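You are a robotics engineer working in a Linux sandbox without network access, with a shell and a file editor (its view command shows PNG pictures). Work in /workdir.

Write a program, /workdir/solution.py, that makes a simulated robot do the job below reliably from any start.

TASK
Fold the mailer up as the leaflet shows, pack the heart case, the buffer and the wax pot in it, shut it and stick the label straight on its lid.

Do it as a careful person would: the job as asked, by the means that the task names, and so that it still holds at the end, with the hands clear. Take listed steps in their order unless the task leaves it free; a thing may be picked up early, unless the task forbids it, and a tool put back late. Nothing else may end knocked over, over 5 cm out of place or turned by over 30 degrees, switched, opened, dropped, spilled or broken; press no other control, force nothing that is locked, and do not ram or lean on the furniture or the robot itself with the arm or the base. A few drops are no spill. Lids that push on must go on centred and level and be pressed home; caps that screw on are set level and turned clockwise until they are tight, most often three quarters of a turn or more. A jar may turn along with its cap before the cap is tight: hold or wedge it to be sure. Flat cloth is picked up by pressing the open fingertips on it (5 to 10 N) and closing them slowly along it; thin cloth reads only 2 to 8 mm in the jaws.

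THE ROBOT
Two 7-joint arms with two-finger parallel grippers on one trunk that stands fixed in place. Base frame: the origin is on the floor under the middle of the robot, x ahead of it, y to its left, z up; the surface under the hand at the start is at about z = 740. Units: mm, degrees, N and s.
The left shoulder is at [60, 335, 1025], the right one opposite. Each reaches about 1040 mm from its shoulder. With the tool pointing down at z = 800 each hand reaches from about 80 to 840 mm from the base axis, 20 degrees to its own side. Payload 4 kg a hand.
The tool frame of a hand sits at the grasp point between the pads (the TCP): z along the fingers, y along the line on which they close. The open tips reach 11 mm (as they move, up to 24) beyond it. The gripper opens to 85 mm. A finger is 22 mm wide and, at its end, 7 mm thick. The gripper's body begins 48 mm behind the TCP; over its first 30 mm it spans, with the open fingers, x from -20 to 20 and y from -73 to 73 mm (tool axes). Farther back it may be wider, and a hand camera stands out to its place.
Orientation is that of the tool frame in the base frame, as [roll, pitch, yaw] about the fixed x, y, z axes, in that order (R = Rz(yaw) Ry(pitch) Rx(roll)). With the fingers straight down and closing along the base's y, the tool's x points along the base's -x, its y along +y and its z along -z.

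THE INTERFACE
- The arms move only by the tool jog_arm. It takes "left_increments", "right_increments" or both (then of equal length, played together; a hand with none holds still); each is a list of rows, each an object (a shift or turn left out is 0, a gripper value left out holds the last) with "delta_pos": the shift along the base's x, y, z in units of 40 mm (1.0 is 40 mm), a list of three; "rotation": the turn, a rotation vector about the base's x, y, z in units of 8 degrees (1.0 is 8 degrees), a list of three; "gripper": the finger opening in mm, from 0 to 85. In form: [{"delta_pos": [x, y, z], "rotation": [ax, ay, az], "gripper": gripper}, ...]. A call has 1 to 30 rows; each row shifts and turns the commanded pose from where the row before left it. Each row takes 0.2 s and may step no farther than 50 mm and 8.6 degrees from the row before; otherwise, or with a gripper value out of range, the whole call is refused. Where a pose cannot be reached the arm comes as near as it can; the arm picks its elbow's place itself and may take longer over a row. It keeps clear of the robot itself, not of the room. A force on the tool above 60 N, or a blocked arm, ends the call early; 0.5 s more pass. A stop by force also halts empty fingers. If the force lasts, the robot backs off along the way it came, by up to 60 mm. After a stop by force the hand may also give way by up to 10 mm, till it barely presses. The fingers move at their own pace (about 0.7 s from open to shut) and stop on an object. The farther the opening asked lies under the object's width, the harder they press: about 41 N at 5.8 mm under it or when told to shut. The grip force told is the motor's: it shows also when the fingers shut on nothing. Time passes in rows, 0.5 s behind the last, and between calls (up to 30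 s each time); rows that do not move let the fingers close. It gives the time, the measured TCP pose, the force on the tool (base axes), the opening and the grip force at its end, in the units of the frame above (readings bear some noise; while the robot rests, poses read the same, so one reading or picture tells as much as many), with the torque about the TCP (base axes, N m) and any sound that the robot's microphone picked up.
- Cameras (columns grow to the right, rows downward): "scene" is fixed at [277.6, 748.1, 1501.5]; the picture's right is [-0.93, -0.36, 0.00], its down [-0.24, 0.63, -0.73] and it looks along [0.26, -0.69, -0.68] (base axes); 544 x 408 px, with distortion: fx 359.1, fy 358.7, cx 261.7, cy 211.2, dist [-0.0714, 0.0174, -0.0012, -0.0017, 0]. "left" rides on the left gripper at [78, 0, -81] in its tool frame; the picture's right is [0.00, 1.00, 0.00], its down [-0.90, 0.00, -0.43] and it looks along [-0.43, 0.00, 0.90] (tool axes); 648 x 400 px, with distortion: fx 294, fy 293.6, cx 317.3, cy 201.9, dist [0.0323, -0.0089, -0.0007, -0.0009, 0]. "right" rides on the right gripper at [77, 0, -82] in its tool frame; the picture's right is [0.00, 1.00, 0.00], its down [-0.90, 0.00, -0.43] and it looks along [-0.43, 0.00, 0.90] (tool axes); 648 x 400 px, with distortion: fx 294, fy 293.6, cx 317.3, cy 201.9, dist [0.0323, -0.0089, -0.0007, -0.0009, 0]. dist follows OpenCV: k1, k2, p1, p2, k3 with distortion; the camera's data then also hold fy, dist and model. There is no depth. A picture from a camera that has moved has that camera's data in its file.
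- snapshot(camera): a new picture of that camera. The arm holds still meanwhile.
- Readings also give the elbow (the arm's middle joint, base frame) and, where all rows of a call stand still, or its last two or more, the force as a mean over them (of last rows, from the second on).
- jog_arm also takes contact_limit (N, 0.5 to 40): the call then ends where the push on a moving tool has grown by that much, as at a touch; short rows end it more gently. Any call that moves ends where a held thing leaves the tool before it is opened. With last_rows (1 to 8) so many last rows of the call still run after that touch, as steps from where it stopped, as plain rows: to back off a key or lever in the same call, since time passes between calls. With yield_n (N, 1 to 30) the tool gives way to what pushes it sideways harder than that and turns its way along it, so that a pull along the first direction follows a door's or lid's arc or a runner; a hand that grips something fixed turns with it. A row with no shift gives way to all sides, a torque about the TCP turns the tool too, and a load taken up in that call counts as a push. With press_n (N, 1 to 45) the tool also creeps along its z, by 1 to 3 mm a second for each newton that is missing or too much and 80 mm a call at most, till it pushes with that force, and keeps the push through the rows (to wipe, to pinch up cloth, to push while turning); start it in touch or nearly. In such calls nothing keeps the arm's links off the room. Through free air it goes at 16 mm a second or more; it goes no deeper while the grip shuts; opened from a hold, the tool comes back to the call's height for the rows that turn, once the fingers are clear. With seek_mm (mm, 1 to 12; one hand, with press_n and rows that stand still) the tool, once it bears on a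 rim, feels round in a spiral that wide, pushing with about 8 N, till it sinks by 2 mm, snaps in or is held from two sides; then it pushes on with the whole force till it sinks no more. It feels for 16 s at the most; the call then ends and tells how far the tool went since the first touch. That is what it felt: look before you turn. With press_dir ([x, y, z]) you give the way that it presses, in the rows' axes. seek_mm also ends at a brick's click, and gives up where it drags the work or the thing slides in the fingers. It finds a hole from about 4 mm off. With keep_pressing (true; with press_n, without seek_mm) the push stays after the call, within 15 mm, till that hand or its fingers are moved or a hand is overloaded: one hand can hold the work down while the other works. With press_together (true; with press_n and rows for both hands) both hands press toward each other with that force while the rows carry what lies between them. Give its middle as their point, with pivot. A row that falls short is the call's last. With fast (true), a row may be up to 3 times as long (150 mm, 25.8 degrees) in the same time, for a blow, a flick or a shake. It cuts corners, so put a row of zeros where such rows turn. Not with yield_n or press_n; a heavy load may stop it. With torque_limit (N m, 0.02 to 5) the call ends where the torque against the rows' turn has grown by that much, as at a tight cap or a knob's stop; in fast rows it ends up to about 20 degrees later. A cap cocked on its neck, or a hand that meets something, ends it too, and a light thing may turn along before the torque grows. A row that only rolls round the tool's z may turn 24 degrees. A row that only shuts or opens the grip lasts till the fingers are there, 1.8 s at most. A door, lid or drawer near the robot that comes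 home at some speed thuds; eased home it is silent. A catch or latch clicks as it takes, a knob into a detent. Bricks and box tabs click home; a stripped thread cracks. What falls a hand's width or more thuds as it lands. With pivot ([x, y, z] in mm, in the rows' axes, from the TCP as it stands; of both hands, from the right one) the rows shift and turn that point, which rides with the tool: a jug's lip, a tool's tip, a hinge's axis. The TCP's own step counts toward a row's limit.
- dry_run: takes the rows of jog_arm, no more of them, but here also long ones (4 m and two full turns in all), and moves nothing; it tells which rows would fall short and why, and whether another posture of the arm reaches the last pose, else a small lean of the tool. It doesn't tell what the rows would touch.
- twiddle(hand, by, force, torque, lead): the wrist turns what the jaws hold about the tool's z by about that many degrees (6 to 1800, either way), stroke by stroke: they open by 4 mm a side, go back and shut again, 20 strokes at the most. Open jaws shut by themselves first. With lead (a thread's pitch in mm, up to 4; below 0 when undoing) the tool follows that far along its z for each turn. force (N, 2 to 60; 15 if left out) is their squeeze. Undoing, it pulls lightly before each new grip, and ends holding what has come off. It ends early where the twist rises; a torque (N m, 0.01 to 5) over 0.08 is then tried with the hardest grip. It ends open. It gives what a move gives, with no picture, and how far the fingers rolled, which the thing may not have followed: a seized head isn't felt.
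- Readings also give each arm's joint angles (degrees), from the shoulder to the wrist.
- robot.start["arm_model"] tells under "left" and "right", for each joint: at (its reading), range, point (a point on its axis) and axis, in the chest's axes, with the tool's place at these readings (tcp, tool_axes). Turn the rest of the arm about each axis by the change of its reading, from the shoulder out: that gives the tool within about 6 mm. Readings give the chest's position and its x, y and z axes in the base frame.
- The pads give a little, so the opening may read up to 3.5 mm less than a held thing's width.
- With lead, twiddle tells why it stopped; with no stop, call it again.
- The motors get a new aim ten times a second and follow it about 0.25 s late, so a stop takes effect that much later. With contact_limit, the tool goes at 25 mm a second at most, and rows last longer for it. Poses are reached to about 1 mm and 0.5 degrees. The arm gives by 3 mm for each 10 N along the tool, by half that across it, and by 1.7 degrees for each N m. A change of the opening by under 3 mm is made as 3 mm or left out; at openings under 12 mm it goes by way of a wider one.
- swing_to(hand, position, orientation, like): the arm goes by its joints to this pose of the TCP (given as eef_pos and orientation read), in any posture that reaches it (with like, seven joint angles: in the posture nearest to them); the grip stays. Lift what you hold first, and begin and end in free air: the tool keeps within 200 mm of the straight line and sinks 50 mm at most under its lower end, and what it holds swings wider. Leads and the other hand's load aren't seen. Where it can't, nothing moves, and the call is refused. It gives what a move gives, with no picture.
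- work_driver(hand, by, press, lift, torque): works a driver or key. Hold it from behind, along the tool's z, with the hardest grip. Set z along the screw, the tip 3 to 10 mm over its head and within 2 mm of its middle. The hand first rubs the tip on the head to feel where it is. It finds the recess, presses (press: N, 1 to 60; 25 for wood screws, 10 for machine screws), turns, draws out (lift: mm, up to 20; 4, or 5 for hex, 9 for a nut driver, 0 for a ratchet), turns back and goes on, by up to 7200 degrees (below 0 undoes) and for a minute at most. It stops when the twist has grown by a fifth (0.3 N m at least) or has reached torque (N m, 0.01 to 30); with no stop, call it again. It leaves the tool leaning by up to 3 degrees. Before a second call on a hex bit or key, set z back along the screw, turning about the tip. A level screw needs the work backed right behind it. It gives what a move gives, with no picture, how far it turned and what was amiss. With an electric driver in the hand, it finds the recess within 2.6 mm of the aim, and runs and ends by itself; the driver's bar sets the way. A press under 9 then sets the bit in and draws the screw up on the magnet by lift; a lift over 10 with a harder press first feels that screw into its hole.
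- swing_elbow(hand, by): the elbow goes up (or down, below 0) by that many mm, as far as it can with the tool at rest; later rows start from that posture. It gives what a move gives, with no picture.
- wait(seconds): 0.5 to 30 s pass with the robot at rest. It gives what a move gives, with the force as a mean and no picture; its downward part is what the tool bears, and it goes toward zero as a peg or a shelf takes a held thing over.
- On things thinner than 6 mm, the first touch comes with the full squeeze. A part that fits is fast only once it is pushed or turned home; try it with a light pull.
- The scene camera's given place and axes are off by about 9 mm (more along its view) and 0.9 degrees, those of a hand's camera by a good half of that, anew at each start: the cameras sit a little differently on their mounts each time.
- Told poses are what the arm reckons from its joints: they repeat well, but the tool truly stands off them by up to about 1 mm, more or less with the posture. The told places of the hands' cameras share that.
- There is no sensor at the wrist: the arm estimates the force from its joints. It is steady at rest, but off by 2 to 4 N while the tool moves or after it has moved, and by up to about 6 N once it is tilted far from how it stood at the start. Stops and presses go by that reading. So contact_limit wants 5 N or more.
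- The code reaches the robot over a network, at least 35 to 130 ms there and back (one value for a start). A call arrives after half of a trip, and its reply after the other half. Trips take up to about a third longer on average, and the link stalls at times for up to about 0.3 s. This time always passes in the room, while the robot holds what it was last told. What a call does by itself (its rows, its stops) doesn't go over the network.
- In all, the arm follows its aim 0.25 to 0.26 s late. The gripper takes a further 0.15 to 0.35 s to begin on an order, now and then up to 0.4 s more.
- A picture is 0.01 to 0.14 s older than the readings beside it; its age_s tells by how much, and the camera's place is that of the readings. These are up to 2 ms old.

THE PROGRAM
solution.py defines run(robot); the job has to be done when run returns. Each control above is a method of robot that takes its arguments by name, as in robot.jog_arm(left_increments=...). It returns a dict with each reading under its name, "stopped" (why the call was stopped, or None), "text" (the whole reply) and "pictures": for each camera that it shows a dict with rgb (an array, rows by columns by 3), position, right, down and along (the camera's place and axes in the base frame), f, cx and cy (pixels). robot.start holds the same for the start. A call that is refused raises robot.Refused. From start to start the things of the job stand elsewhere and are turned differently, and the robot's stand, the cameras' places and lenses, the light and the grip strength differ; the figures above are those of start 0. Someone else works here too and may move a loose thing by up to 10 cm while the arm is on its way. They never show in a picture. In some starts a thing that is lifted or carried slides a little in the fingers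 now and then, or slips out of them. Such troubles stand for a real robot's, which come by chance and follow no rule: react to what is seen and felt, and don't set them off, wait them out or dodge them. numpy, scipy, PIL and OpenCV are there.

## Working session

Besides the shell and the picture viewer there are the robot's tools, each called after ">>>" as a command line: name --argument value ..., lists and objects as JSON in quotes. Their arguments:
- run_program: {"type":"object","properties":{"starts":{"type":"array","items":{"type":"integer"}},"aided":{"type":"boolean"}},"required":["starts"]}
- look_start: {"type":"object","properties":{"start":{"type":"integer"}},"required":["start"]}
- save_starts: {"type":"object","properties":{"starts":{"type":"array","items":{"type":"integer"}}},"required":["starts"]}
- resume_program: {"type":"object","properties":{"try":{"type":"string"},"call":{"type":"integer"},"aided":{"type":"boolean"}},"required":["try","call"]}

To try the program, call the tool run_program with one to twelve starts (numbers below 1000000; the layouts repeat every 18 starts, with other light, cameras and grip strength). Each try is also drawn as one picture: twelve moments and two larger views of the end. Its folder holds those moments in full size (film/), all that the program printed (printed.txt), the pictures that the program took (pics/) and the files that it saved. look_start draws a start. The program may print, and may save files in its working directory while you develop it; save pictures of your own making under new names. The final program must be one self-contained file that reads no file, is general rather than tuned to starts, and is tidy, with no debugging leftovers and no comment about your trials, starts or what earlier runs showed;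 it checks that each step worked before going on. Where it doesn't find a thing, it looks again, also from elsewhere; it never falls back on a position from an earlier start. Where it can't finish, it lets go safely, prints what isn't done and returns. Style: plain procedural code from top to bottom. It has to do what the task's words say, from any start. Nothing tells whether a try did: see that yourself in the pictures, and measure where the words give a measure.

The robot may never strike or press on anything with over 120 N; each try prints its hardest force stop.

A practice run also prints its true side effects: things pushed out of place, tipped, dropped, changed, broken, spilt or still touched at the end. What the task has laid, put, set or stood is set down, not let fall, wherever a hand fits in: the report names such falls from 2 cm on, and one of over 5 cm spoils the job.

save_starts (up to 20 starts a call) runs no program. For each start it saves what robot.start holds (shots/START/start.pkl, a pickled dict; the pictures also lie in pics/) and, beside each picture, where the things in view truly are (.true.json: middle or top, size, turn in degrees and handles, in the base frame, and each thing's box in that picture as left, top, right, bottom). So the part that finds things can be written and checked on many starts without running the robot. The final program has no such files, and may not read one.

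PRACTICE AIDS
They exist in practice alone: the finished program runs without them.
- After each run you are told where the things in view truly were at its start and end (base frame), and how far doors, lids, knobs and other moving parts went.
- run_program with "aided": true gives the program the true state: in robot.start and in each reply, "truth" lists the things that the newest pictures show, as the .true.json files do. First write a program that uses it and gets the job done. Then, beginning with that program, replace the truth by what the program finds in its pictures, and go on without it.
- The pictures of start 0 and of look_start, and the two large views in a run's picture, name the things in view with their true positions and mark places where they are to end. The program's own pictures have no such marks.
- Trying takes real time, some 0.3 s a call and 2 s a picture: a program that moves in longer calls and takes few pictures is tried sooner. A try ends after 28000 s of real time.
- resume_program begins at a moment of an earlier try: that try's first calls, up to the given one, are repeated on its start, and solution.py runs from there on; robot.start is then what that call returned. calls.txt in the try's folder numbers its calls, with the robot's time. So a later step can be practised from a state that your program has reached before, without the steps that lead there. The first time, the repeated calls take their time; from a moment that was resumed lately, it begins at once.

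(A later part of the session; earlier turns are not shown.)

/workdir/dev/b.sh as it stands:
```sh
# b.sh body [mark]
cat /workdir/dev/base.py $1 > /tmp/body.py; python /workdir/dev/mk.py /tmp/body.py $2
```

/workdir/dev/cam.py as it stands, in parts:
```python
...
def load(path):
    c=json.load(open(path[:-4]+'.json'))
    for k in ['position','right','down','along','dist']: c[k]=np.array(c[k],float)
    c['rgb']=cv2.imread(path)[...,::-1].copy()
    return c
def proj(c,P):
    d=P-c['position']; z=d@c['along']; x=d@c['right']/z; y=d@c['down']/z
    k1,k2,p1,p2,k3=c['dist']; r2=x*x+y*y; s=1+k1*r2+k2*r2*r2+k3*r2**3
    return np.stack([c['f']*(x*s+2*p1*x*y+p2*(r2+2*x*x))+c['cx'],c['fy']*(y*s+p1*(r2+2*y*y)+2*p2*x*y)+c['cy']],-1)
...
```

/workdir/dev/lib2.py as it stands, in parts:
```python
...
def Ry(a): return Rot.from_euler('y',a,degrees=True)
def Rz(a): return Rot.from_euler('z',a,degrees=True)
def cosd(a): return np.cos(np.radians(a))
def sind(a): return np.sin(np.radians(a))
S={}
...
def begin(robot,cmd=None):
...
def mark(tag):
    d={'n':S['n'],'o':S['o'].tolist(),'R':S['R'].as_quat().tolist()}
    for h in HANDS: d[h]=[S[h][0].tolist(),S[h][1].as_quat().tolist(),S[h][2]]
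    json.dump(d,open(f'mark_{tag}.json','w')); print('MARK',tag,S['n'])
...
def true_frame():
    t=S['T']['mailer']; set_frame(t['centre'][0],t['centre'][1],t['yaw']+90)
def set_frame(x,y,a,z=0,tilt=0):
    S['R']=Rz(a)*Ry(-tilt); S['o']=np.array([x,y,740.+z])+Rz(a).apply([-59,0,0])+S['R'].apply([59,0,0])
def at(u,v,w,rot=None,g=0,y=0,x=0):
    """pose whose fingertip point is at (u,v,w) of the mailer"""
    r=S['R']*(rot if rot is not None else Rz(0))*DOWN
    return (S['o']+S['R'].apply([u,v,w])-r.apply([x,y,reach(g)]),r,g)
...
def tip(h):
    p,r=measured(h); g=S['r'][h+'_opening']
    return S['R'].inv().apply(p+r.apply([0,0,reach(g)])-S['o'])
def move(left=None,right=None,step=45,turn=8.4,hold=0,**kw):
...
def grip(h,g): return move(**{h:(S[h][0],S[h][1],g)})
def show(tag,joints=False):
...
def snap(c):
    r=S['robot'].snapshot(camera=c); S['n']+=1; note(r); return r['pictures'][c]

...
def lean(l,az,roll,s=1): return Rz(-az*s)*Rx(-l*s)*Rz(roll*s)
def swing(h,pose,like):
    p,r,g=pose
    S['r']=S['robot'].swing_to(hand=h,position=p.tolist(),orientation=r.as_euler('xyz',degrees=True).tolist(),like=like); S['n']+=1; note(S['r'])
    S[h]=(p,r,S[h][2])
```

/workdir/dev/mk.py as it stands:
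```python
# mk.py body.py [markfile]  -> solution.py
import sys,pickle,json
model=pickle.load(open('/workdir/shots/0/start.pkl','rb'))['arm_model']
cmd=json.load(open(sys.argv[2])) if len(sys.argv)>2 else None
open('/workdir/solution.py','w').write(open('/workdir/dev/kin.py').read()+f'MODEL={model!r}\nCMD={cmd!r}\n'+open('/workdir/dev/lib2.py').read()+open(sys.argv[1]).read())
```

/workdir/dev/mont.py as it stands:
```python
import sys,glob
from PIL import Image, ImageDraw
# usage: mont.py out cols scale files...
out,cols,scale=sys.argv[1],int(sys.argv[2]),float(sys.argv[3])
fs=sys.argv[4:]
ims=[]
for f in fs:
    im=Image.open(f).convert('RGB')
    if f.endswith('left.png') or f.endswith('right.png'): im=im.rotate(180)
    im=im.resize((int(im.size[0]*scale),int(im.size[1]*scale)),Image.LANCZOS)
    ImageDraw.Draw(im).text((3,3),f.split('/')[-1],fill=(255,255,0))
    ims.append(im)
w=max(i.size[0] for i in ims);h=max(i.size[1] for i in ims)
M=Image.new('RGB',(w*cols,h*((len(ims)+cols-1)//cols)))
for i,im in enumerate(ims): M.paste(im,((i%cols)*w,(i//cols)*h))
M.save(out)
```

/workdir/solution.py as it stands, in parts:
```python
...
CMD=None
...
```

View /tmp/a.png

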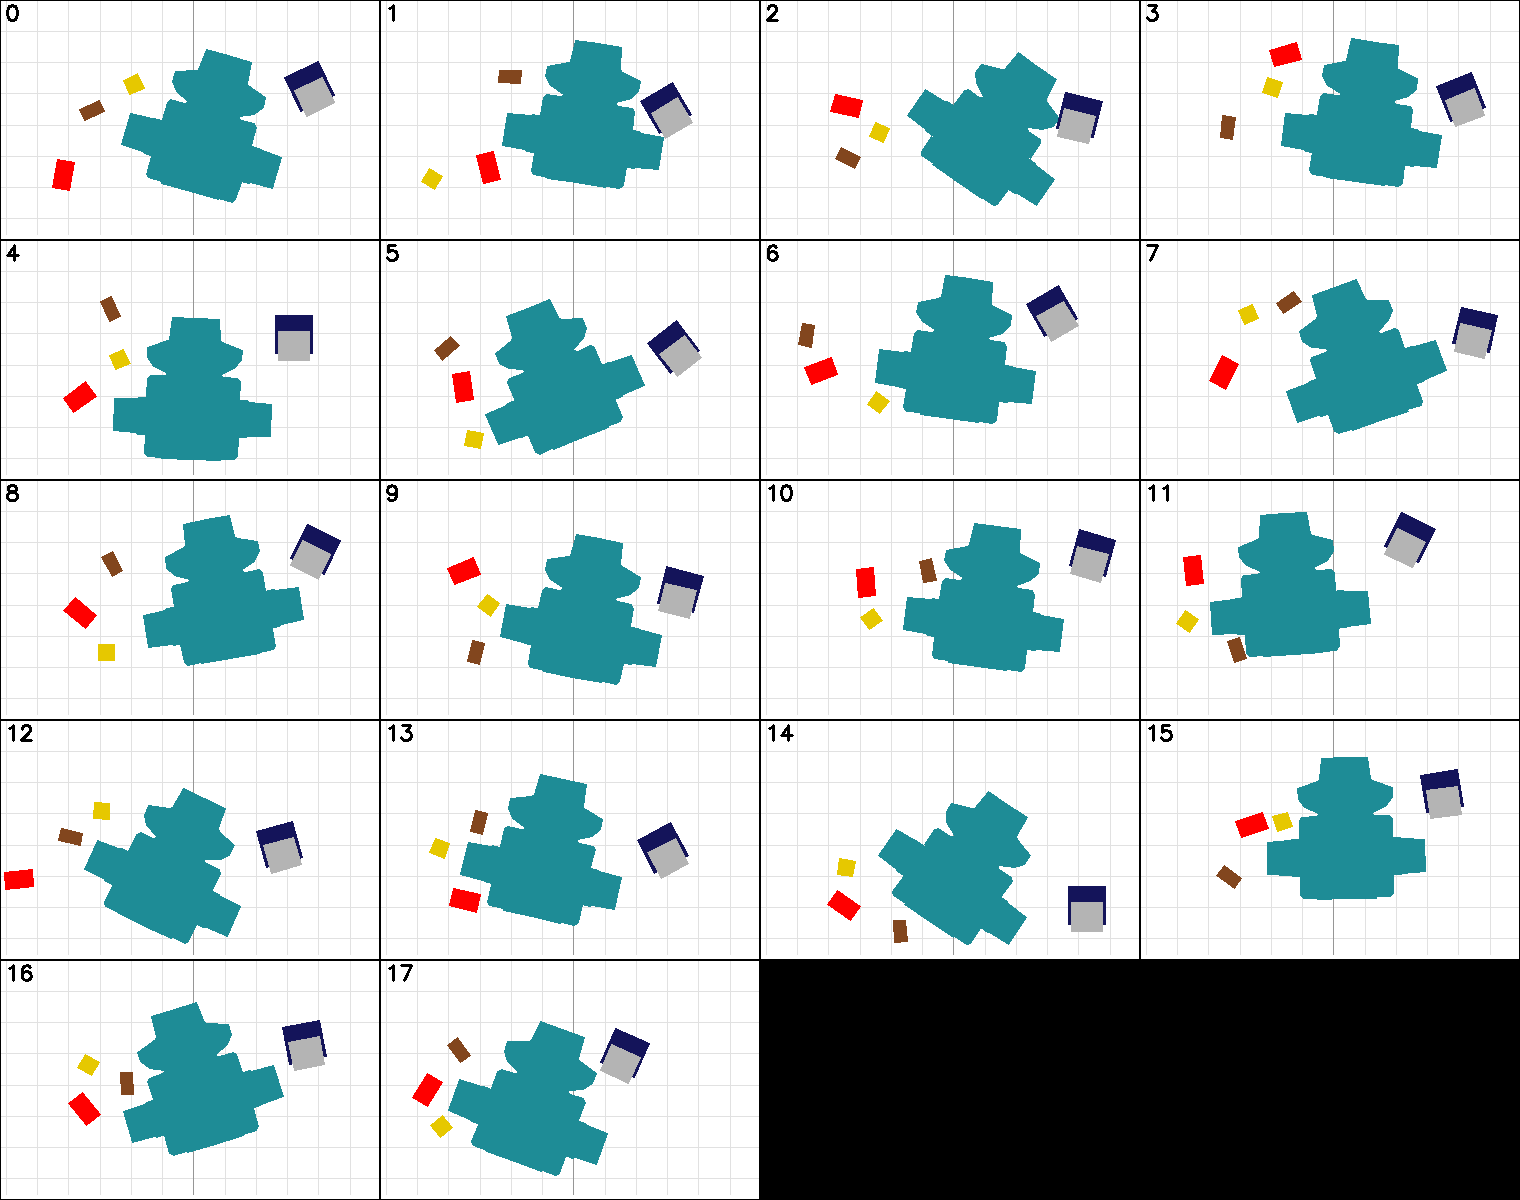

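```bash
cd /workdir; ls runs/054_start0/pics; python dev/mont.py /tmp/a.png 2 1.2 runs/054_start0/pics/00[1-9]*_right.png runs/054_start0/pics/01*_right.png 2>/dev/null || python dev/mont.py /tmp/a.png 2 1.2 runs/054_start0/pics/00[1-9]*_right.png
```

```text
000_left.json
000_left.png
000_right.json
000_right.png
000_scene.json
000_scene.png
002_right.json
002_right.png
005_right.json
005_right.png
007_right.json
007_right.png
009_right.json
009_right.png
```

View /tmp/a.png

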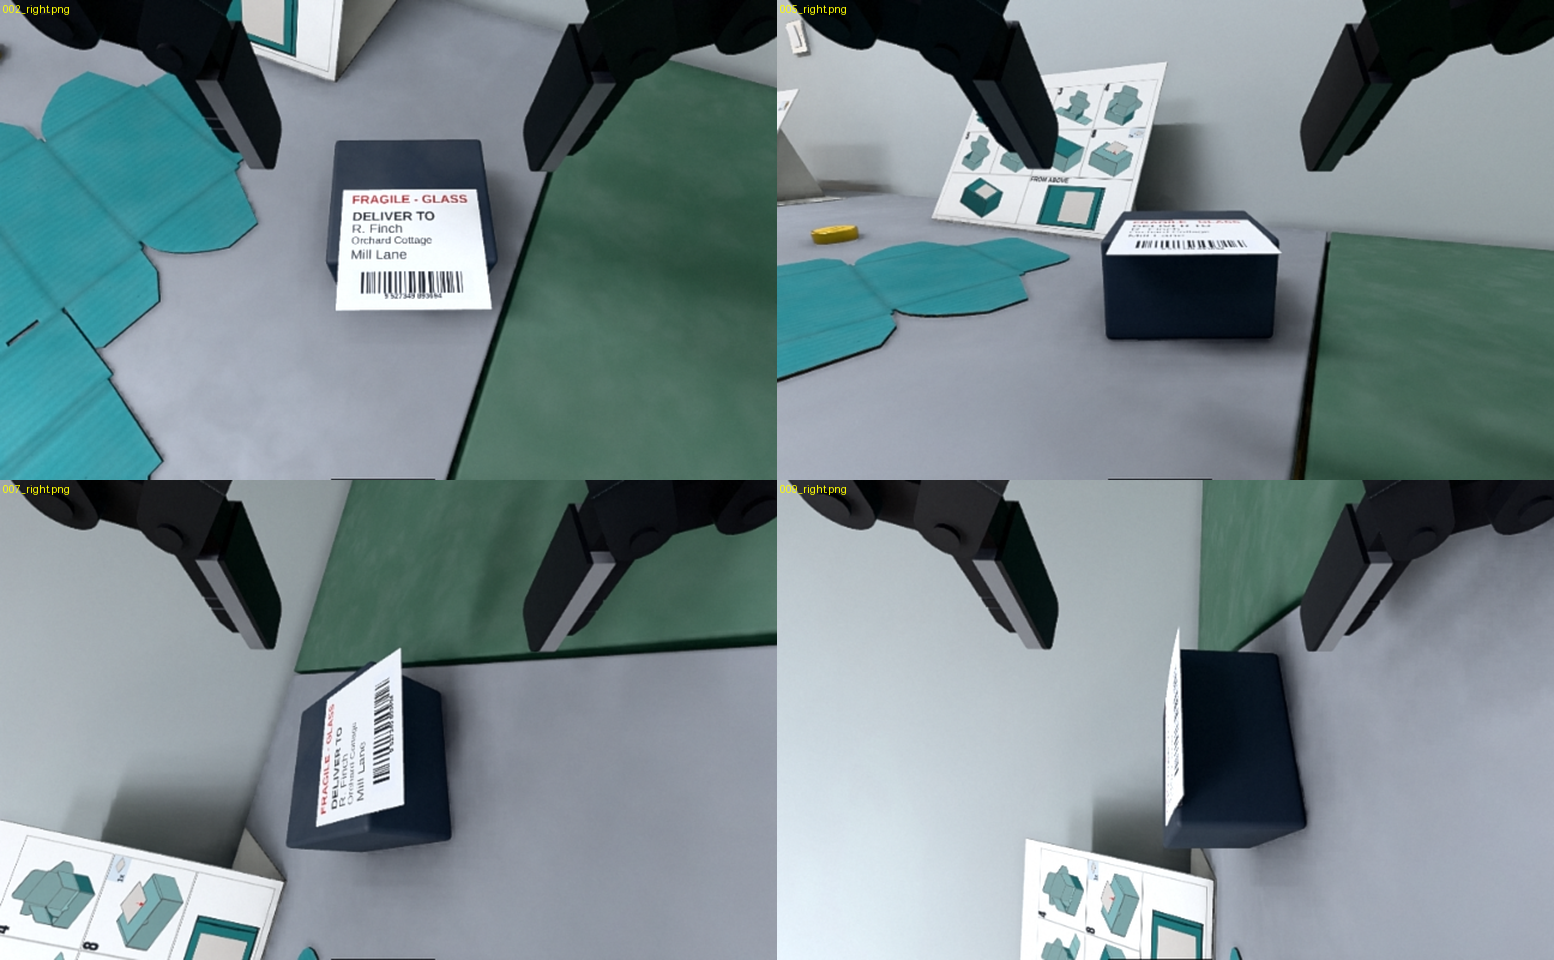

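```bash
cd /workdir; grep -l goal shots/*/pics/*.json | head -3; python - <<'EOF'
import json,glob
for f in sorted(glob.glob('/workdir/runs/054_start0/pics/002*'))[:3]: print(f)
import pickle
s=pickle.load(open('/workdir/shots/0/start.pkl','rb'))
print(s.keys())
EOF
cat >> dev/base.py <<'EOF'
def labinfo(tag):
    r=S['r']; t=S['T']['label']; extra=[l for l in r['text'].split('\n') if not l.startswith(('left','right','chest','time_s','stopped','stops so'))]
    c=S['R'].inv().apply(np.array(t['centre'])-S['o'])
    print(f"#{S['n']} {tag} {tip('right').round(1)} g{r['right_opening']} F{np.round(S['R'].inv().apply(r['right_wrist_force']),1)}",('label' in S['seen']),c.round(0),t['size'],t['yaw'],t['tilt'],t.get('foot_top_z'),*extra)
EOF
cat > dev/t1.py <<'EOF'
def run(robot):
    begin(robot,None); true_frame()
    t=S['T']['label']; print(t)
    set_frame(t['centre'][0],t['centre'][1],t['yaw']+90)
    def P(u,w,tilt,g): return at(u,0,w,Ry(tilt-90)*Rz(-90),g=g)
    try:
        swing('left',at(-20,150,90,lean(55,0,180),g=85),[0,45,-15,90,10,50,-30])
        move(left=at(-20,110,80,lean(62,0,0),g=85) if 0 else None,right=[at(-110,0,160,Ry(-50)*Rz(-45),g=24),P(-80,92,25,24)]); show('front',1); snap('left')
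        move(right=P(-34,78,25,24),step=15); labinfo('around'); snap('left'); snap('right')
        grip('right',0); labinfo('grip'); snap('left'); snap('right'); mark('grip')
        for u,w in[(-32,90),(-28,105),(-22,120),(-15,135),(-10,150),(-10,170),(-10,200)]:
            move(right=P(u,w,25,0),step=6); snap('left'); labinfo('peel')
        snap('right'); snap('scene')
    except Halt: pass
EOF
sh dev/b.sh dev/t1.py
```

```text
/workdir/runs/054_start0/pics/002_right.json
/workdir/runs/054_start0/pics/002_right.png
dict_keys(['stopped', 'text', 'time_s', 'left_eef_pos', 'left_orientation', 'left_wrist_force', 'left_wrist_torque', 'left_opening', 'left_finger_force', 'left_joint angles', 'left_elbow', 'right_eef_pos', 'right_orientation', 'right_wrist_force', 'right_wrist_torque', 'right_opening', 'right_finger_force', 'right_joint angles', 'right_elbow', 'chest position', 'chest axes', 'pictures', 'arm_model'])
```

>>> run_program --starts '[0]' --aided true

```text
start 0: the program ran to its end; ended at 28 s after 25 calls; force stops 0; side effects: pk label feed tipped; pk label is still touched; picture: runs/055_start0/film.png
truly, at the start (base frame, mm): mailer middle [517.0, -25.0, 741.0], turned -106.0 degrees; heart case middle [440.0, 416.0, 748.0], turned 170.0 degrees; mailer inside top [520.0, -26.0, 743.0], turned -106.0 degrees; buffer middle [646.0, 325.0, 748.0], turned 115.0 degrees; wax pot middle [730.0, 192.0, 748.0], turned 25.0 degrees; label middle [691.0, -386.0, 815.0], turned -65.0 degrees; mailer right outer wall middle [478.0, -155.0, 741.0], turned to -0.0 degrees (shut 90.0, open 0.0); mailer right wall top middle [467.0, -194.0, 741.0], turned to 0.0 degrees (shut 90.0, open 0.0); mailer right back ear middle [573.0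, -168.0, 741.0], turned to 0.0 degrees (shut 90.0, open 0.0); mailer right inner wall middle [455.0, -233.0, 741.0], turned to 0.0 degrees (shut 90.0, open 0.0); mailer right front ear middle [391.0, -114.0, 741.0], turned to -0.0 degrees (shut 90.0, open 0.0); mailer back wall middle [609.0, -52.0, 741.0], turned to -0.0 degrees (shut 90.0, open 0.0); mailer right lid wing middle [667.0, -189.0, 741.0], turned to 0.0 degrees (shut 90.0, open 0.0); mailer left front ear middle [460.0, 119.0, 741.0], turned to -0.0 degrees (shut 90.0, open 0.0); mailer front wall middle [424.0, 2.0, 741.0], turned to -0.0 degrees (shut 90.0, open 0.0); mailer lid middle [700.0, -79.0, 741.0], turned to -0.0 degrees (shut 90.0, open 0.0)
truly, at the end (base frame, mm): mailer middle [517.0, -25.0, 741.0], turned -106.0 degrees; heart case middle [440.0, 416.0, 748.0], turned 170.0 degrees; mailer inside top [520.0, -26.0, 743.0], turned -106.0 degrees; buffer middle [646.0, 325.0, 748.0], turned 115.0 degrees; wax pot middle [730.0, 192.0, 748.0], turned 25.0 degrees; label middle [698.0, -382.0, 908.0], turned -65.0 degrees; label feeder middle [689.0, -386.0, 856.0], turned -65.0 degrees; mailer right lid wing middle [667.0, -189.0, 741.0], turned to 0.0 degrees (shut 90.0, open 0.0); mailer right back ear middle [573.0, -168.0, 741.0], turned to 0.0 degrees (shut 90.0, open 0.0); mailer right wall top middle [467.0, -194.0, 741.0], turned to 0.0 degrees (shut 90.0, open 0.0); mailer right inner wall middle [455.0, -233.0, 741.0], turned to 0.0 degrees (shut 90.0, open 0.0); mailer right outer wall middle [478.0, -155.0, 741.0], turned to -0.0 degrees (shut 90.0, open 0.0); mailer lid middle [700.0, -79.0, 741.0], turned to -0.0 degrees (shut 90.0, open 0.0); mailer back wall middle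 [609.0, -52.0, 741.0], turned to -0.0 degrees (shut 90.0, open 0.0); mailer tuck flap middle [788.0, -105.0, 741.0], turned to -0.0 degrees (shut 90.0, open 0.0); mailer right front ear middle [391.0, -114.0, 741.0], turned to -0.0 degrees (shut 90.0, open 0.0)
truly, parts that move: mailer right outer wall turns from 90 (shut) to 0 (open) degrees: -0 at the start, -0 to -0 on the way, -0 at the end; mailer right wall top turns from 90 (shut) to 0 (open) degrees: 0 at the start, 0 to 0 on the way, 0 at the end; mailer right back ear turns from 90 (shut) to 0 (open) degrees: 0 at the start, 0 to 0 on the way, 0 at the end; mailer right inner wall turns from 90 (shut) to 0 (open) degrees: 0 at the start, 0 to 0 on the way, 0 at the end; mailer right front ear turns from 90 (shut) to 0 (open) degrees: -0 at the start, -0 to -0 on the way, -0 at the end; mailer back wall turns from 90 (shut) to 0 (open) degrees: -0 at the start, -0 to -0 on the way, -0 at the end; mailer right lid wing turns from 90 (shut) to 0 (open) degrees: 0 at the start, 0 to 0 on the way, 0 at the end; mailer left front ear turns from 90 (shut) to 0 (open) degrees: -0 at the start, -0 to -0 on the way, -0 at the end
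{'name': 'label', 'centre': [691.0, -386.0, 815.0], 'size': [100.0, 91.0, 0.0], 'yaw': -65.0, 'tilt': 0, 'foot_top_z': [814.0, 816.0]}
#2 t14 front: L[-19.8,150.1,90.0] g85.1 F[5,2,-5] R[-80.3,-0.5,91.8] g24.4 F[-1,0,1] gap 124/322
      [19, 64, -38, 80, -4, -6, -43][419, 212, 1210] [-76, 75, -59, 122, 29, -17, 145][147, -725, 1141]
      [517, -25, 741] -16.0 0 
#4 around [-34.3   0.6  78. ] g24.4 F[-2.6  1.5  0.1] True [ 0.  0. 75.] [100.0, 91.0, 0.0] -65.0 0 [814.0, 816.0]
#7 grip [-32.9  -0.8  83.1] g0.4 F[-1.3  0.1  9.8] True [ 0.  0. 81.] [100.0, 91.0, 0.0] -65.0 0 [814.0, 827.0]
MARK grip 9
#11 peel [-32.1  -0.7  84.5] g0.4 F[ 2.2  0.2 -6.8] True [ 0.  0. 82.] [100.0, 91.0, 0.0] -65.0 0 [814.0, 830.0]
#13 peel [-28.4   0.2  96.1] g0.9 F[  4.3   1.1 -13.5] True [ 4.  1. 91.] [100.0, 91.0, 0.0] -65.0 6 [820.0, 841.0]
#15 peel [-22.5   1.  111. ] g1.1 F[  3.8   0.9 -12.9] True [  8.   2. 101.] [100.0, 91.0, 0.0] -65.0 14 [825.0, 856.0]
#17 peel [-15.9   1.6 125. ] g1.5 F[  2.5  -0.2 -16.2] True [ 13.   2. 110.] [100.0, 91.0, 0.0] -64.0 23 [829.0, 870.0]
#19 peel [ -9.9   1.1 142.7] g2.4 F[  3.3   2.4 -17.8] True [ 16.   1. 120.] [100.0, 91.0, 0.0] -64.0 39 [830.0, 889.0]
#21 peel [ -9.4   0.4 170.1] g4.4 F[  0.3   1.4 -20.1] True [  9.   0. 139.] [100.0, 91.0, 0.0] -65.0 54 [842.0, 916.0]
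#23 peel [-10.8  -0.3 199.5] g4.4 F[ -0.3   1.2 -20.7] True [  8.  -0. 168.] [100.0, 91.0, 0.0] -65.0 56 [870.0, 946.0]
```

```bash
cd /workdir; ls runs/055_start0/pics/*.png | tr '\n' ' '; python dev/mont.py /tmp/a.png 3 0.8 $(ls runs/055_start0/pics/*.png | grep -v 000_ | head -12)
```

```text
runs/055_start0/pics/000_left.png runs/055_start0/pics/000_right.png runs/055_start0/pics/000_scene.png runs/055_start0/pics/004_left.png runs/055_start0/pics/006_left.png runs/055_start0/pics/007_right.png runs/055_start0/pics/010_left.png runs/055_start0/pics/011_right.png runs/055_start0/pics/013_left.png runs/055_start0/pics/015_left.png runs/055_start0/pics/017_left.png runs/055_start0/pics/020_left.png runs/055_start0/pics/022_left.png runs/055_start0/pics/024_left.png runs/055_start0/pics/027_left.png runs/055_start0/pics/028_right.png runs/055_start0/pics/029_scene.png 
```

View /tmp/a.png

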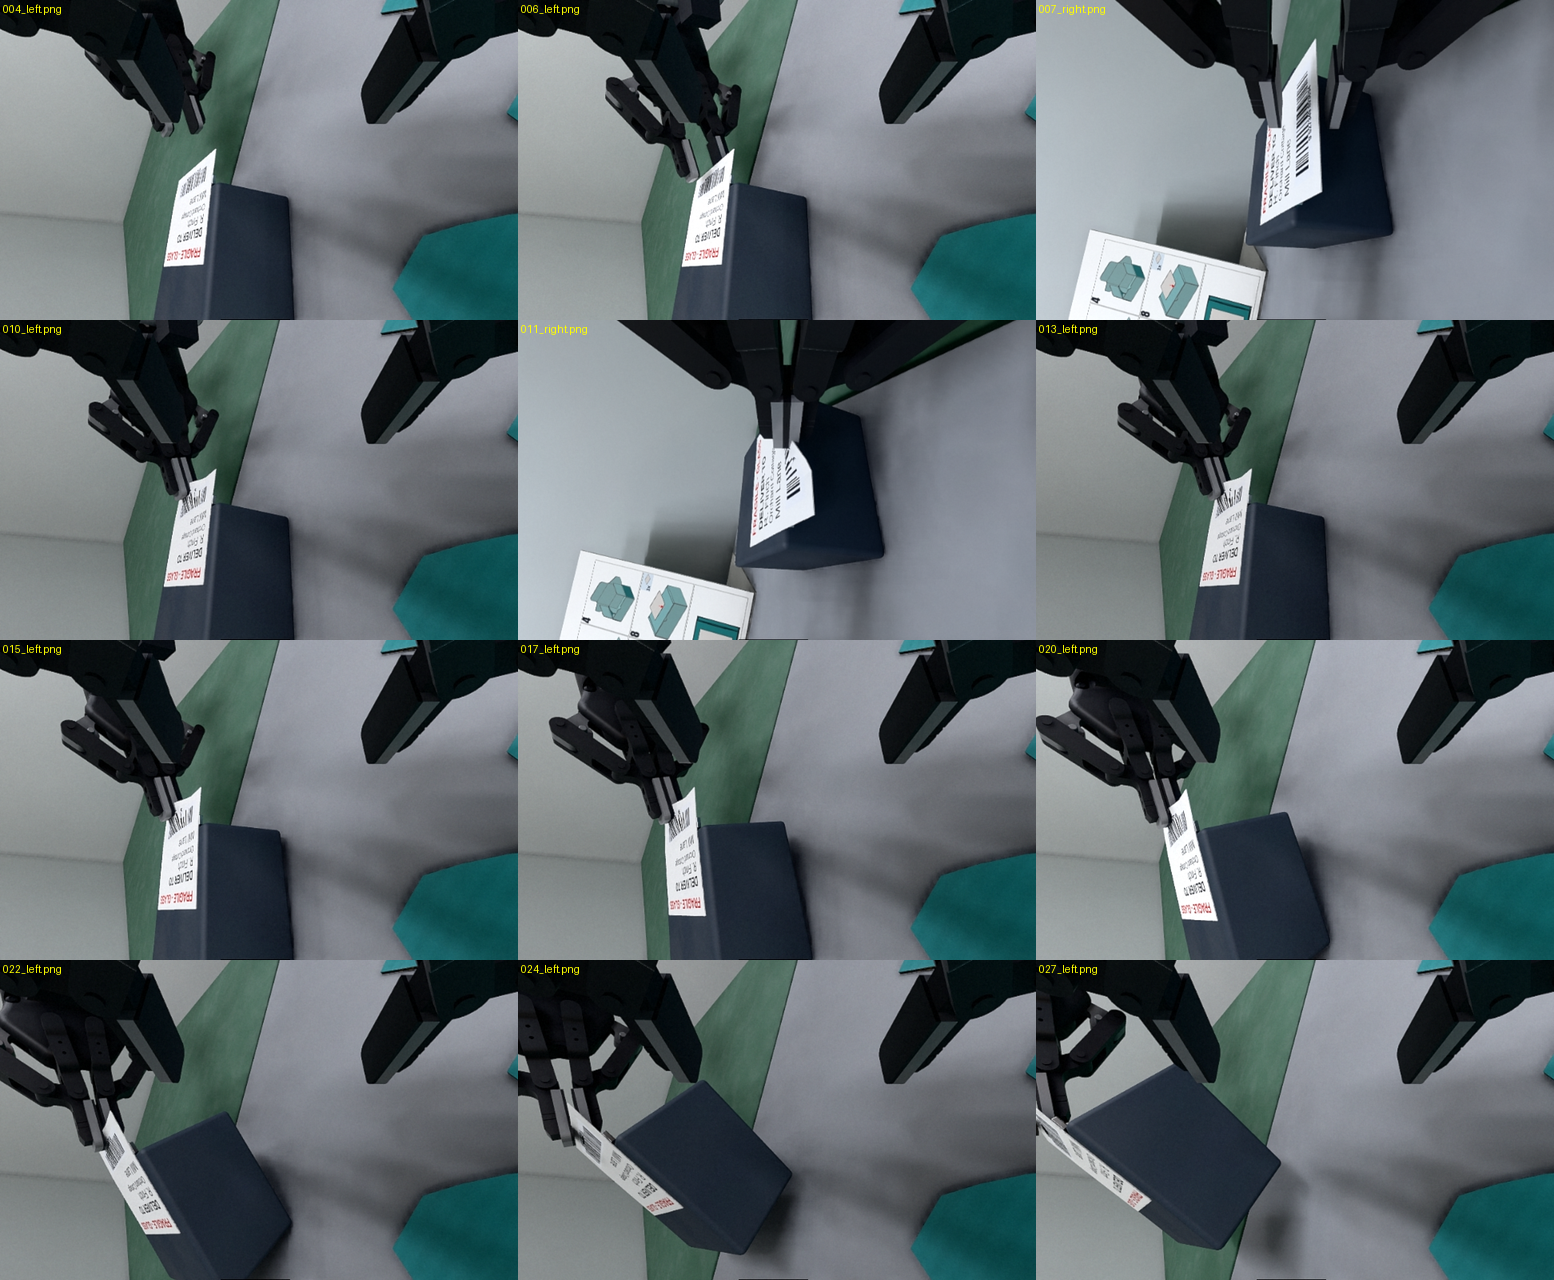

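```bash
cd /workdir; python - <<'EOF'
from PIL import Image, ImageEnhance
import numpy as np
fs=[('006_left',(150,130,350,300)),('010_left',(150,130,350,300)),('020_left',(120,110,320,280)),('027_left',(0,110,200,280)),('028_right',(220,100,420,270)),('011_right',(240,100,440,270))]
M=Image.new('RGB',(1500,850))
for i,(f,b) in enumerate(fs):
    im=Image.open(f'runs/055_start0/pics/{f}.png').convert('RGB').rotate(180).crop(b).resize((500,425),Image.LANCZOS)
    a=(np.array(im)/255.)**0.55*255
    M.paste(Image.fromarray(a.astype(np.uint8)),((i%3)*500,(i//3)*425))
M.save('/tmp/a.png')
EOF
```

```text
(no output)
```

View /tmp/a.png

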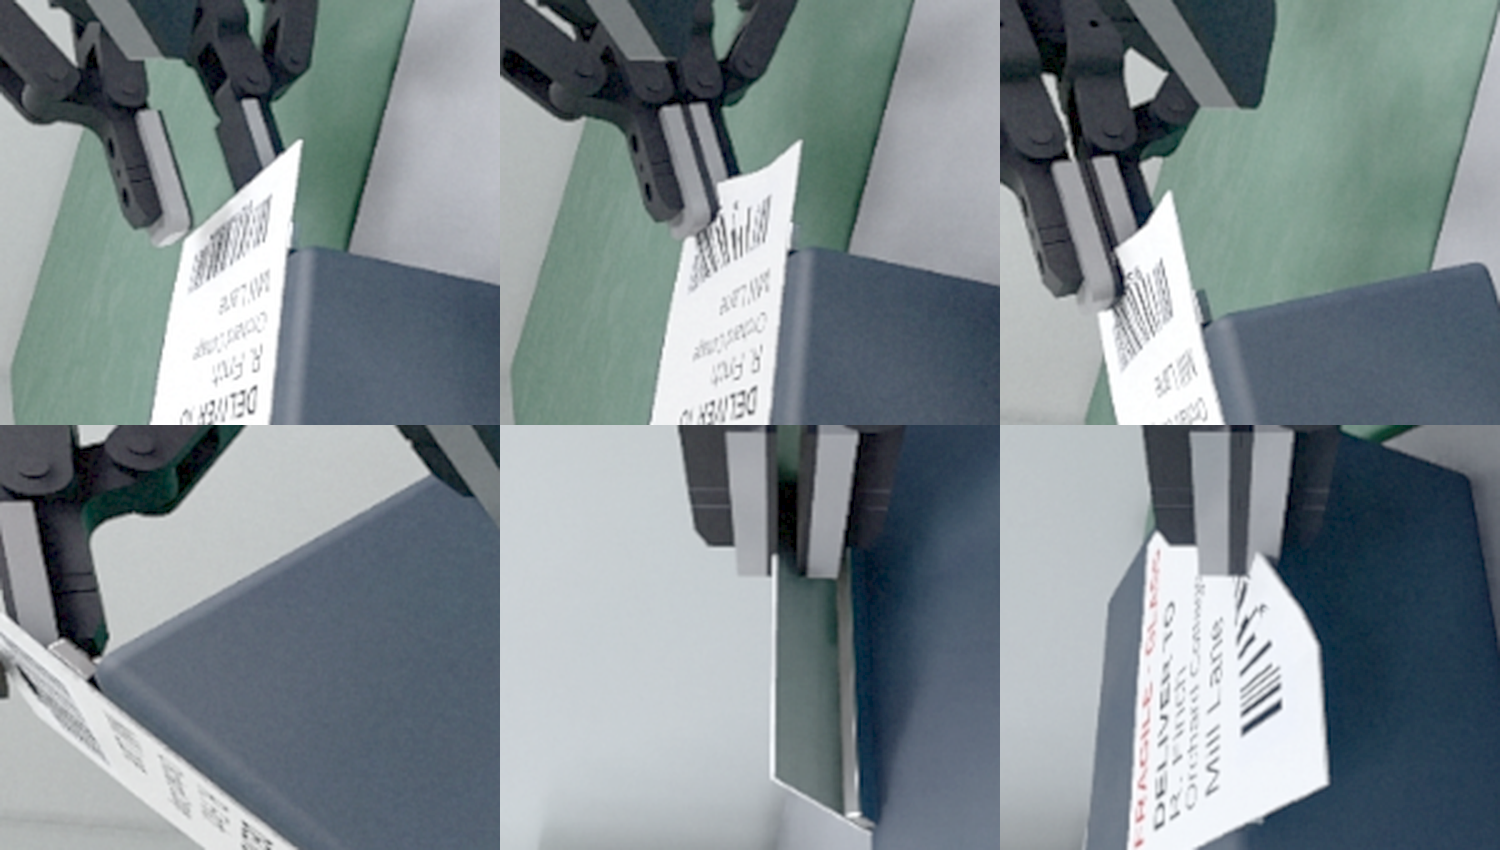

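```bash
cd /workdir; python - <<'EOF'
import sys; sys.path.insert(0,'dev')
from cam import *
ims=[]
a=np.radians(25);U=np.array([np.cos(a),np.sin(a),0]);V=np.array([-np.sin(a),np.cos(a),0]);Z=np.array([0,0,1.])
for f,v in[('runs/055_start0/pics/004_left.png',50),('runs/054_start0/pics/009_right.png',50),('runs/055_start0/pics/007_right.png',50)]:
    c=load(f); s=0.15
    u,w=np.meshgrid(np.arange(-70,110,s),np.arange(95,45,-s))
    P=np.array([691,-386,740.])+u[...,None]*U+v*V+w[...,None]*Z
    uv=proj(c,P).astype(np.float32)
    im=cv2.remap(c['rgb'],uv[...,0],uv[...,1],cv2.INTER_CUBIC); im=((im/255.)**0.5*255).astype(np.uint8)
    for k in range(-70,110,10): cv2.line(im,(int((k+70)/s),0),(int((k+70)/s),20),(255,0,0)); cv2.putText(im,str(k),(int((k+70)/s),32),0,.4,(255,0,0))
    for k in range(50,95,5): cv2.line(im,(0,int((95-k)/s)),(15,int((95-k)/s)),(255,0,0)); cv2.putText(im,str(k),(18,int((95-k)/s)),0,.4,(255,0,0))
    ims.append(im)
cv2.imwrite('/tmp/a.png',np.vstack(ims)[...,::-1])
EOF
```

```text
(no output)
```

View /tmp/a.png

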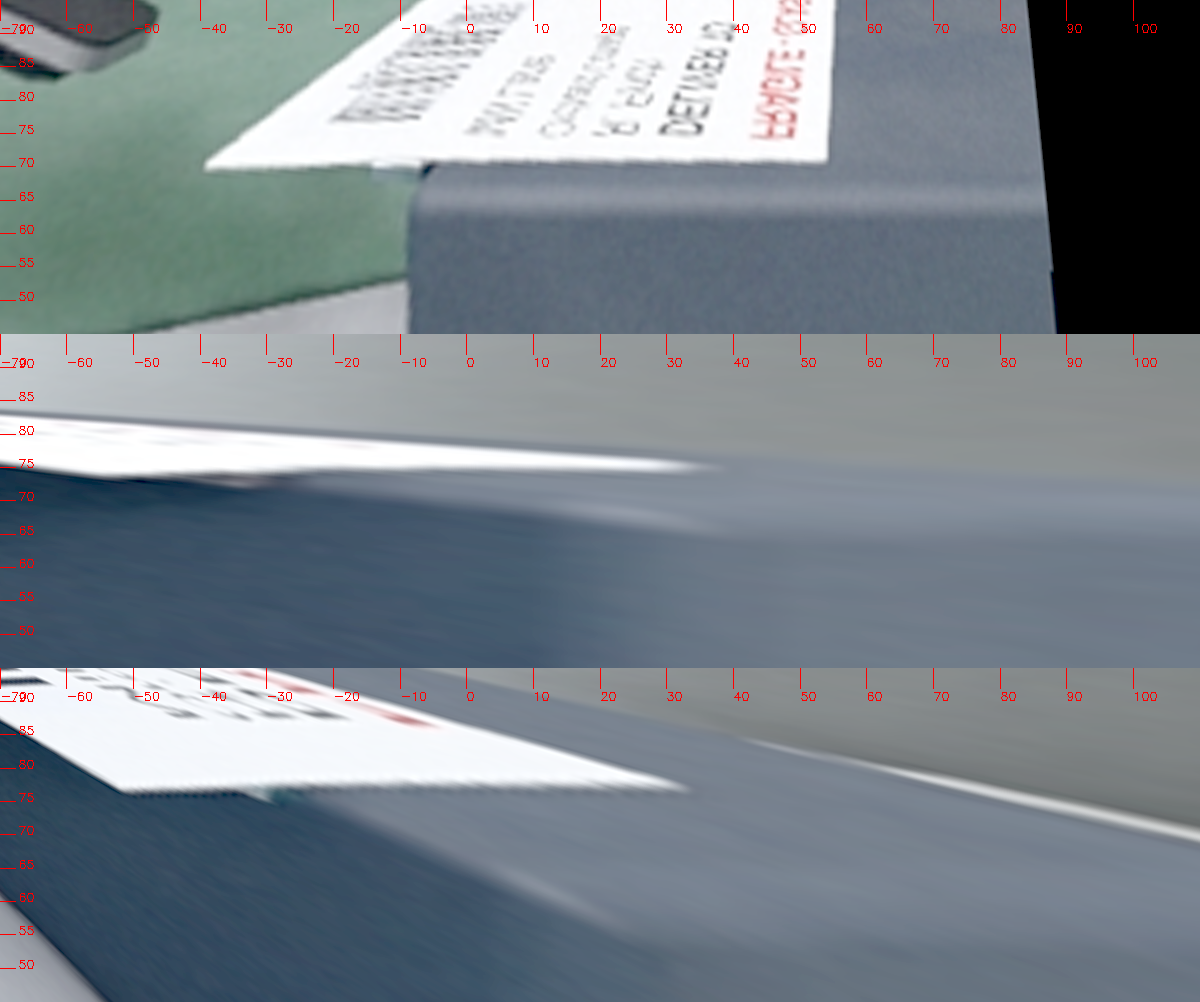

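```bash
cd /workdir; cat > dev/t1.py <<'EOF'
def run(robot):
    begin(robot,None); true_frame()
    t=S['T']['label']; print(t)
    set_frame(t['centre'][0],t['centre'][1],t['yaw']+90)
    def P(u,w,tilt,g): return at(u,0,w,Ry(tilt-90)*Rz(-90),g=g)
    try:
        swing('left',at(-20,150,90,lean(55,0,180),g=85),[0,45,-15,90,10,50,-30])
        move(right=[at(-110,0,160,Ry(-50)*Rz(-45),g=24),P(-80,86,10,24)]); show('front',1)
        move(right=P(-31,77.5,10,24),step=15); labinfo('around'); mark('around')
        grip('right',0); labinfo('grip'); snap('left'); mark('grip')
        for u,w in[(-35,78),(-40,79),(-45,80),(-50,81),(-60,83),(-75,86),(-90,89)]:
            move(right=P(u,w,10,0),step=4); snap('left'); labinfo('pull')
        snap('right'); snap('scene')
    except Halt: pass
EOF
sh dev/b.sh dev/t1.py
```

```text
(no output)
```

>>> run_program --starts '[0]' --aided true

```text
start 0: the program ran to its end; ended at 26 s after 21 calls; force stops 0; side effects: pk label is still touched; picture: runs/056_start0/film.png
truly, at the start (base frame, mm): mailer middle [517.0, -25.0, 741.0], turned -106.0 degrees; heart case middle [440.0, 416.0, 748.0], turned 170.0 degrees; mailer inside top [520.0, -26.0, 743.0], turned -106.0 degrees; buffer middle [646.0, 325.0, 748.0], turned 115.0 degrees; wax pot middle [730.0, 192.0, 748.0], turned 25.0 degrees; label middle [691.0, -386.0, 815.0], turned -65.0 degrees; mailer right outer wall middle [478.0, -155.0, 741.0], turned to -0.0 degrees (shut 90.0, open 0.0); mailer right wall top middle [467.0, -194.0, 741.0], turned to 0.0 degrees (shut 90.0, open 0.0); mailer right back ear middle [573.0, -168.0, 741.0], turned to 0.0 degrees (shut 90.0, open 0.0); mailer right inner wall middle [455.0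, -233.0, 741.0], turned to 0.0 degrees (shut 90.0, open 0.0); mailer right front ear middle [391.0, -114.0, 741.0], turned to -0.0 degrees (shut 90.0, open 0.0); mailer back wall middle [609.0, -52.0, 741.0], turned to -0.0 degrees (shut 90.0, open 0.0); mailer right lid wing middle [667.0, -189.0, 741.0], turned to 0.0 degrees (shut 90.0, open 0.0); mailer left front ear middle [460.0, 119.0, 741.0], turned to -0.0 degrees (shut 90.0, open 0.0); mailer front wall middle [424.0, 2.0, 741.0], turned to -0.0 degrees (shut 90.0, open 0.0); mailer lid middle [700.0, -79.0, 741.0], turned to -0.0 degrees (shut 90.0, open 0.0)
truly, at the end (base frame, mm): mailer middle [517.0, -25.0, 741.0], turned -106.0 degrees; heart case middle [440.0, 416.0, 748.0], turned 170.0 degrees; mailer inside top [520.0, -26.0, 743.0], turned -106.0 degrees; buffer middle [646.0, 325.0, 748.0], turned 115.0 degrees; wax pot middle [730.0, 192.0, 748.0], turned 25.0 degrees; label middle [638.0, -410.0, 818.0], turned -65.0 degrees; label feeder middle [672.0, -394.0, 777.0], turned -65.0 degrees; mailer right lid wing middle [667.0, -189.0, 741.0], turned to 0.0 degrees (shut 90.0, open 0.0); mailer right back ear middle [573.0, -168.0, 741.0], turned to 0.0 degrees (shut 90.0, open 0.0); mailer right wall top middle [467.0, -194.0, 741.0], turned to 0.0 degrees (shut 90.0, open 0.0); mailer right inner wall middle [455.0, -233.0, 741.0], turned to 0.0 degrees (shut 90.0, open 0.0); mailer right outer wall middle [478.0, -155.0, 741.0], turned to -0.0 degrees (shut 90.0, open 0.0); mailer lid middle [700.0, -79.0, 741.0], turned to -0.0 degrees (shut 90.0, open 0.0); mailer back wall middle [609.0, -52.0, 741.0], turned to -0.0 degrees (shut 90.0, open 0.0); mailer tuck flap middle [788.0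, -105.0, 741.0], turned to -0.0 degrees (shut 90.0, open 0.0); mailer right front ear middle [391.0, -114.0, 741.0], turned to -0.0 degrees (shut 90.0, open 0.0)
truly, parts that move: mailer right outer wall turns from 90 (shut) to 0 (open) degrees: -0 at the start, -0 to -0 on the way, -0 at the end; mailer right wall top turns from 90 (shut) to 0 (open) degrees: 0 at the start, 0 to 0 on the way, 0 at the end; mailer right back ear turns from 90 (shut) to 0 (open) degrees: 0 at the start, 0 to 0 on the way, 0 at the end; mailer right inner wall turns from 90 (shut) to 0 (open) degrees: 0 at the start, 0 to 0 on the way, 0 at the end; mailer right front ear turns from 90 (shut) to 0 (open) degrees: -0 at the start, -0 to -0 on the way, -0 at the end; mailer back wall turns from 90 (shut) to 0 (open) degrees: -0 at the start, -0 to -0 on the way, -0 at the end; mailer right lid wing turns from 90 (shut) to 0 (open) degrees: 0 at the start, 0 to 0 on the way, 0 at the end; mailer left front ear turns from 90 (shut) to 0 (open) degrees: -0 at the start, -0 to -0 on the way, -0 at the end
{'name': 'label', 'centre': [691.0, -386.0, 815.0], 'size': [100.0, 91.0, 0.0], 'yaw': -65.0, 'tilt': 0, 'foot_top_z': [814.0, 816.0]}
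#2 t14 front: L[-19.9,149.9,89.8] g85.1 F[4,2,-5] R[-80.9,-0.9,85.8] g24.4 F[-1,-1,1] gap 127/341
      [19, 64, -38, 80, -4, -6, -43][419, 212, 1210] [-85, 98, -64, 119, 49, -16, 148][85, -747, 976]
      [517, -25, 741] -16.0 0 
#3 around [-30.6  -0.8  78. ] g24.4 F[-1.7  1.   0.4] True [ 0.  0. 75.] [100.0, 91.0, 0.0] -65.0 0 [814.0, 816.0]
MARK around 3
#4 grip [-31.1  -0.4  78.4] g0.4 F[-0.8  1.7  2.5] True [ 0.  0. 78.] [100.0, 91.0, 0.0] -65.0 0 [814.0, 821.0]
MARK grip 5
#7 pull [-31.1  -0.5  78.3] g0.4 F[8.  0.  1.7] True [ 0.  0. 78.] [100.0, 91.0, 0.0] -65.0 0 [814.0, 821.0]
#9 pull [-33.9  -0.4  78.4] g0.4 F[14.5  0.1 -1.4] True [-2. -0. 77.] [100.0, 91.0, 0.0] -65.0 2 [813.0, 821.0]
#11 pull [-42.5  -0.   78.6] g0.4 F[ 6.7  0.1 -0.7] True [-11.  -0.  78.] [100.0, 91.0, 0.0] -65.0 0 [814.0, 821.0]
#13 pull [-46.7   0.4  78.7] g0.4 F[11.7 -0.8 -0.2] True [-15.   0.  78.] [100.0, 91.0, 0.0] -65.0 0 [814.0, 821.0]
#15 pull [-57.1   0.4  78.9] g0.4 F[ 7.6  1.6 -4.8] True [-26.   1.  78.] [100.0, 91.0, 0.0] -65.0 0 [814.0, 822.0]
#17 pull [-73.4   0.7  79.5] g0.4 F[ 2.6  0.9 -8. ] True [-43.   1.  78.] [100.0, 91.0, 0.0] -65.0 0 [814.0, 822.0]
#19 pull [-89.3   0.4  79.8] g0.9 F[  5.1   1.9 -10.8] True [-58.   1.  78.] [100.0, 91.0, 0.0] -65.0 0 [814.0, 823.0]
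```

```bash
cd /workdir; cat > dev/t1.py <<'EOF'
def run(robot):
    begin(robot,CMD)
    def P(u,w,tilt,g): return at(u,0,w,Ry(tilt-90)*Rz(-90),g=g)
    def Q(a,r,h=-15.5): return P(h-r*cosd(a),75+r*sind(a),a,0)
    try:
        snap('left')
        for a,r,h in[(30,15.5,-15.5),(50,15.5,-15.5),(50,19,-15.5),(70,16,-15.5),(70,20,-15.5),(85,20,-15.5),(85,30,-8),(85,40,2),(85,50,12),(85,60,22),(85,70,32),(85,80,42),(85,100,45)]:
            move(right=Q(a,r,h),step=4,turn=5); snap('left'); labinfo(f'peel {a} {r}')
            if S['T']['label']['tilt']>8 and a<60: break
        snap('right'); snap('scene')
    except Halt: pass
EOF
sh dev/b.sh dev/t1.py runs/056_start0/mark_grip.json
```

```text
(no output)
```

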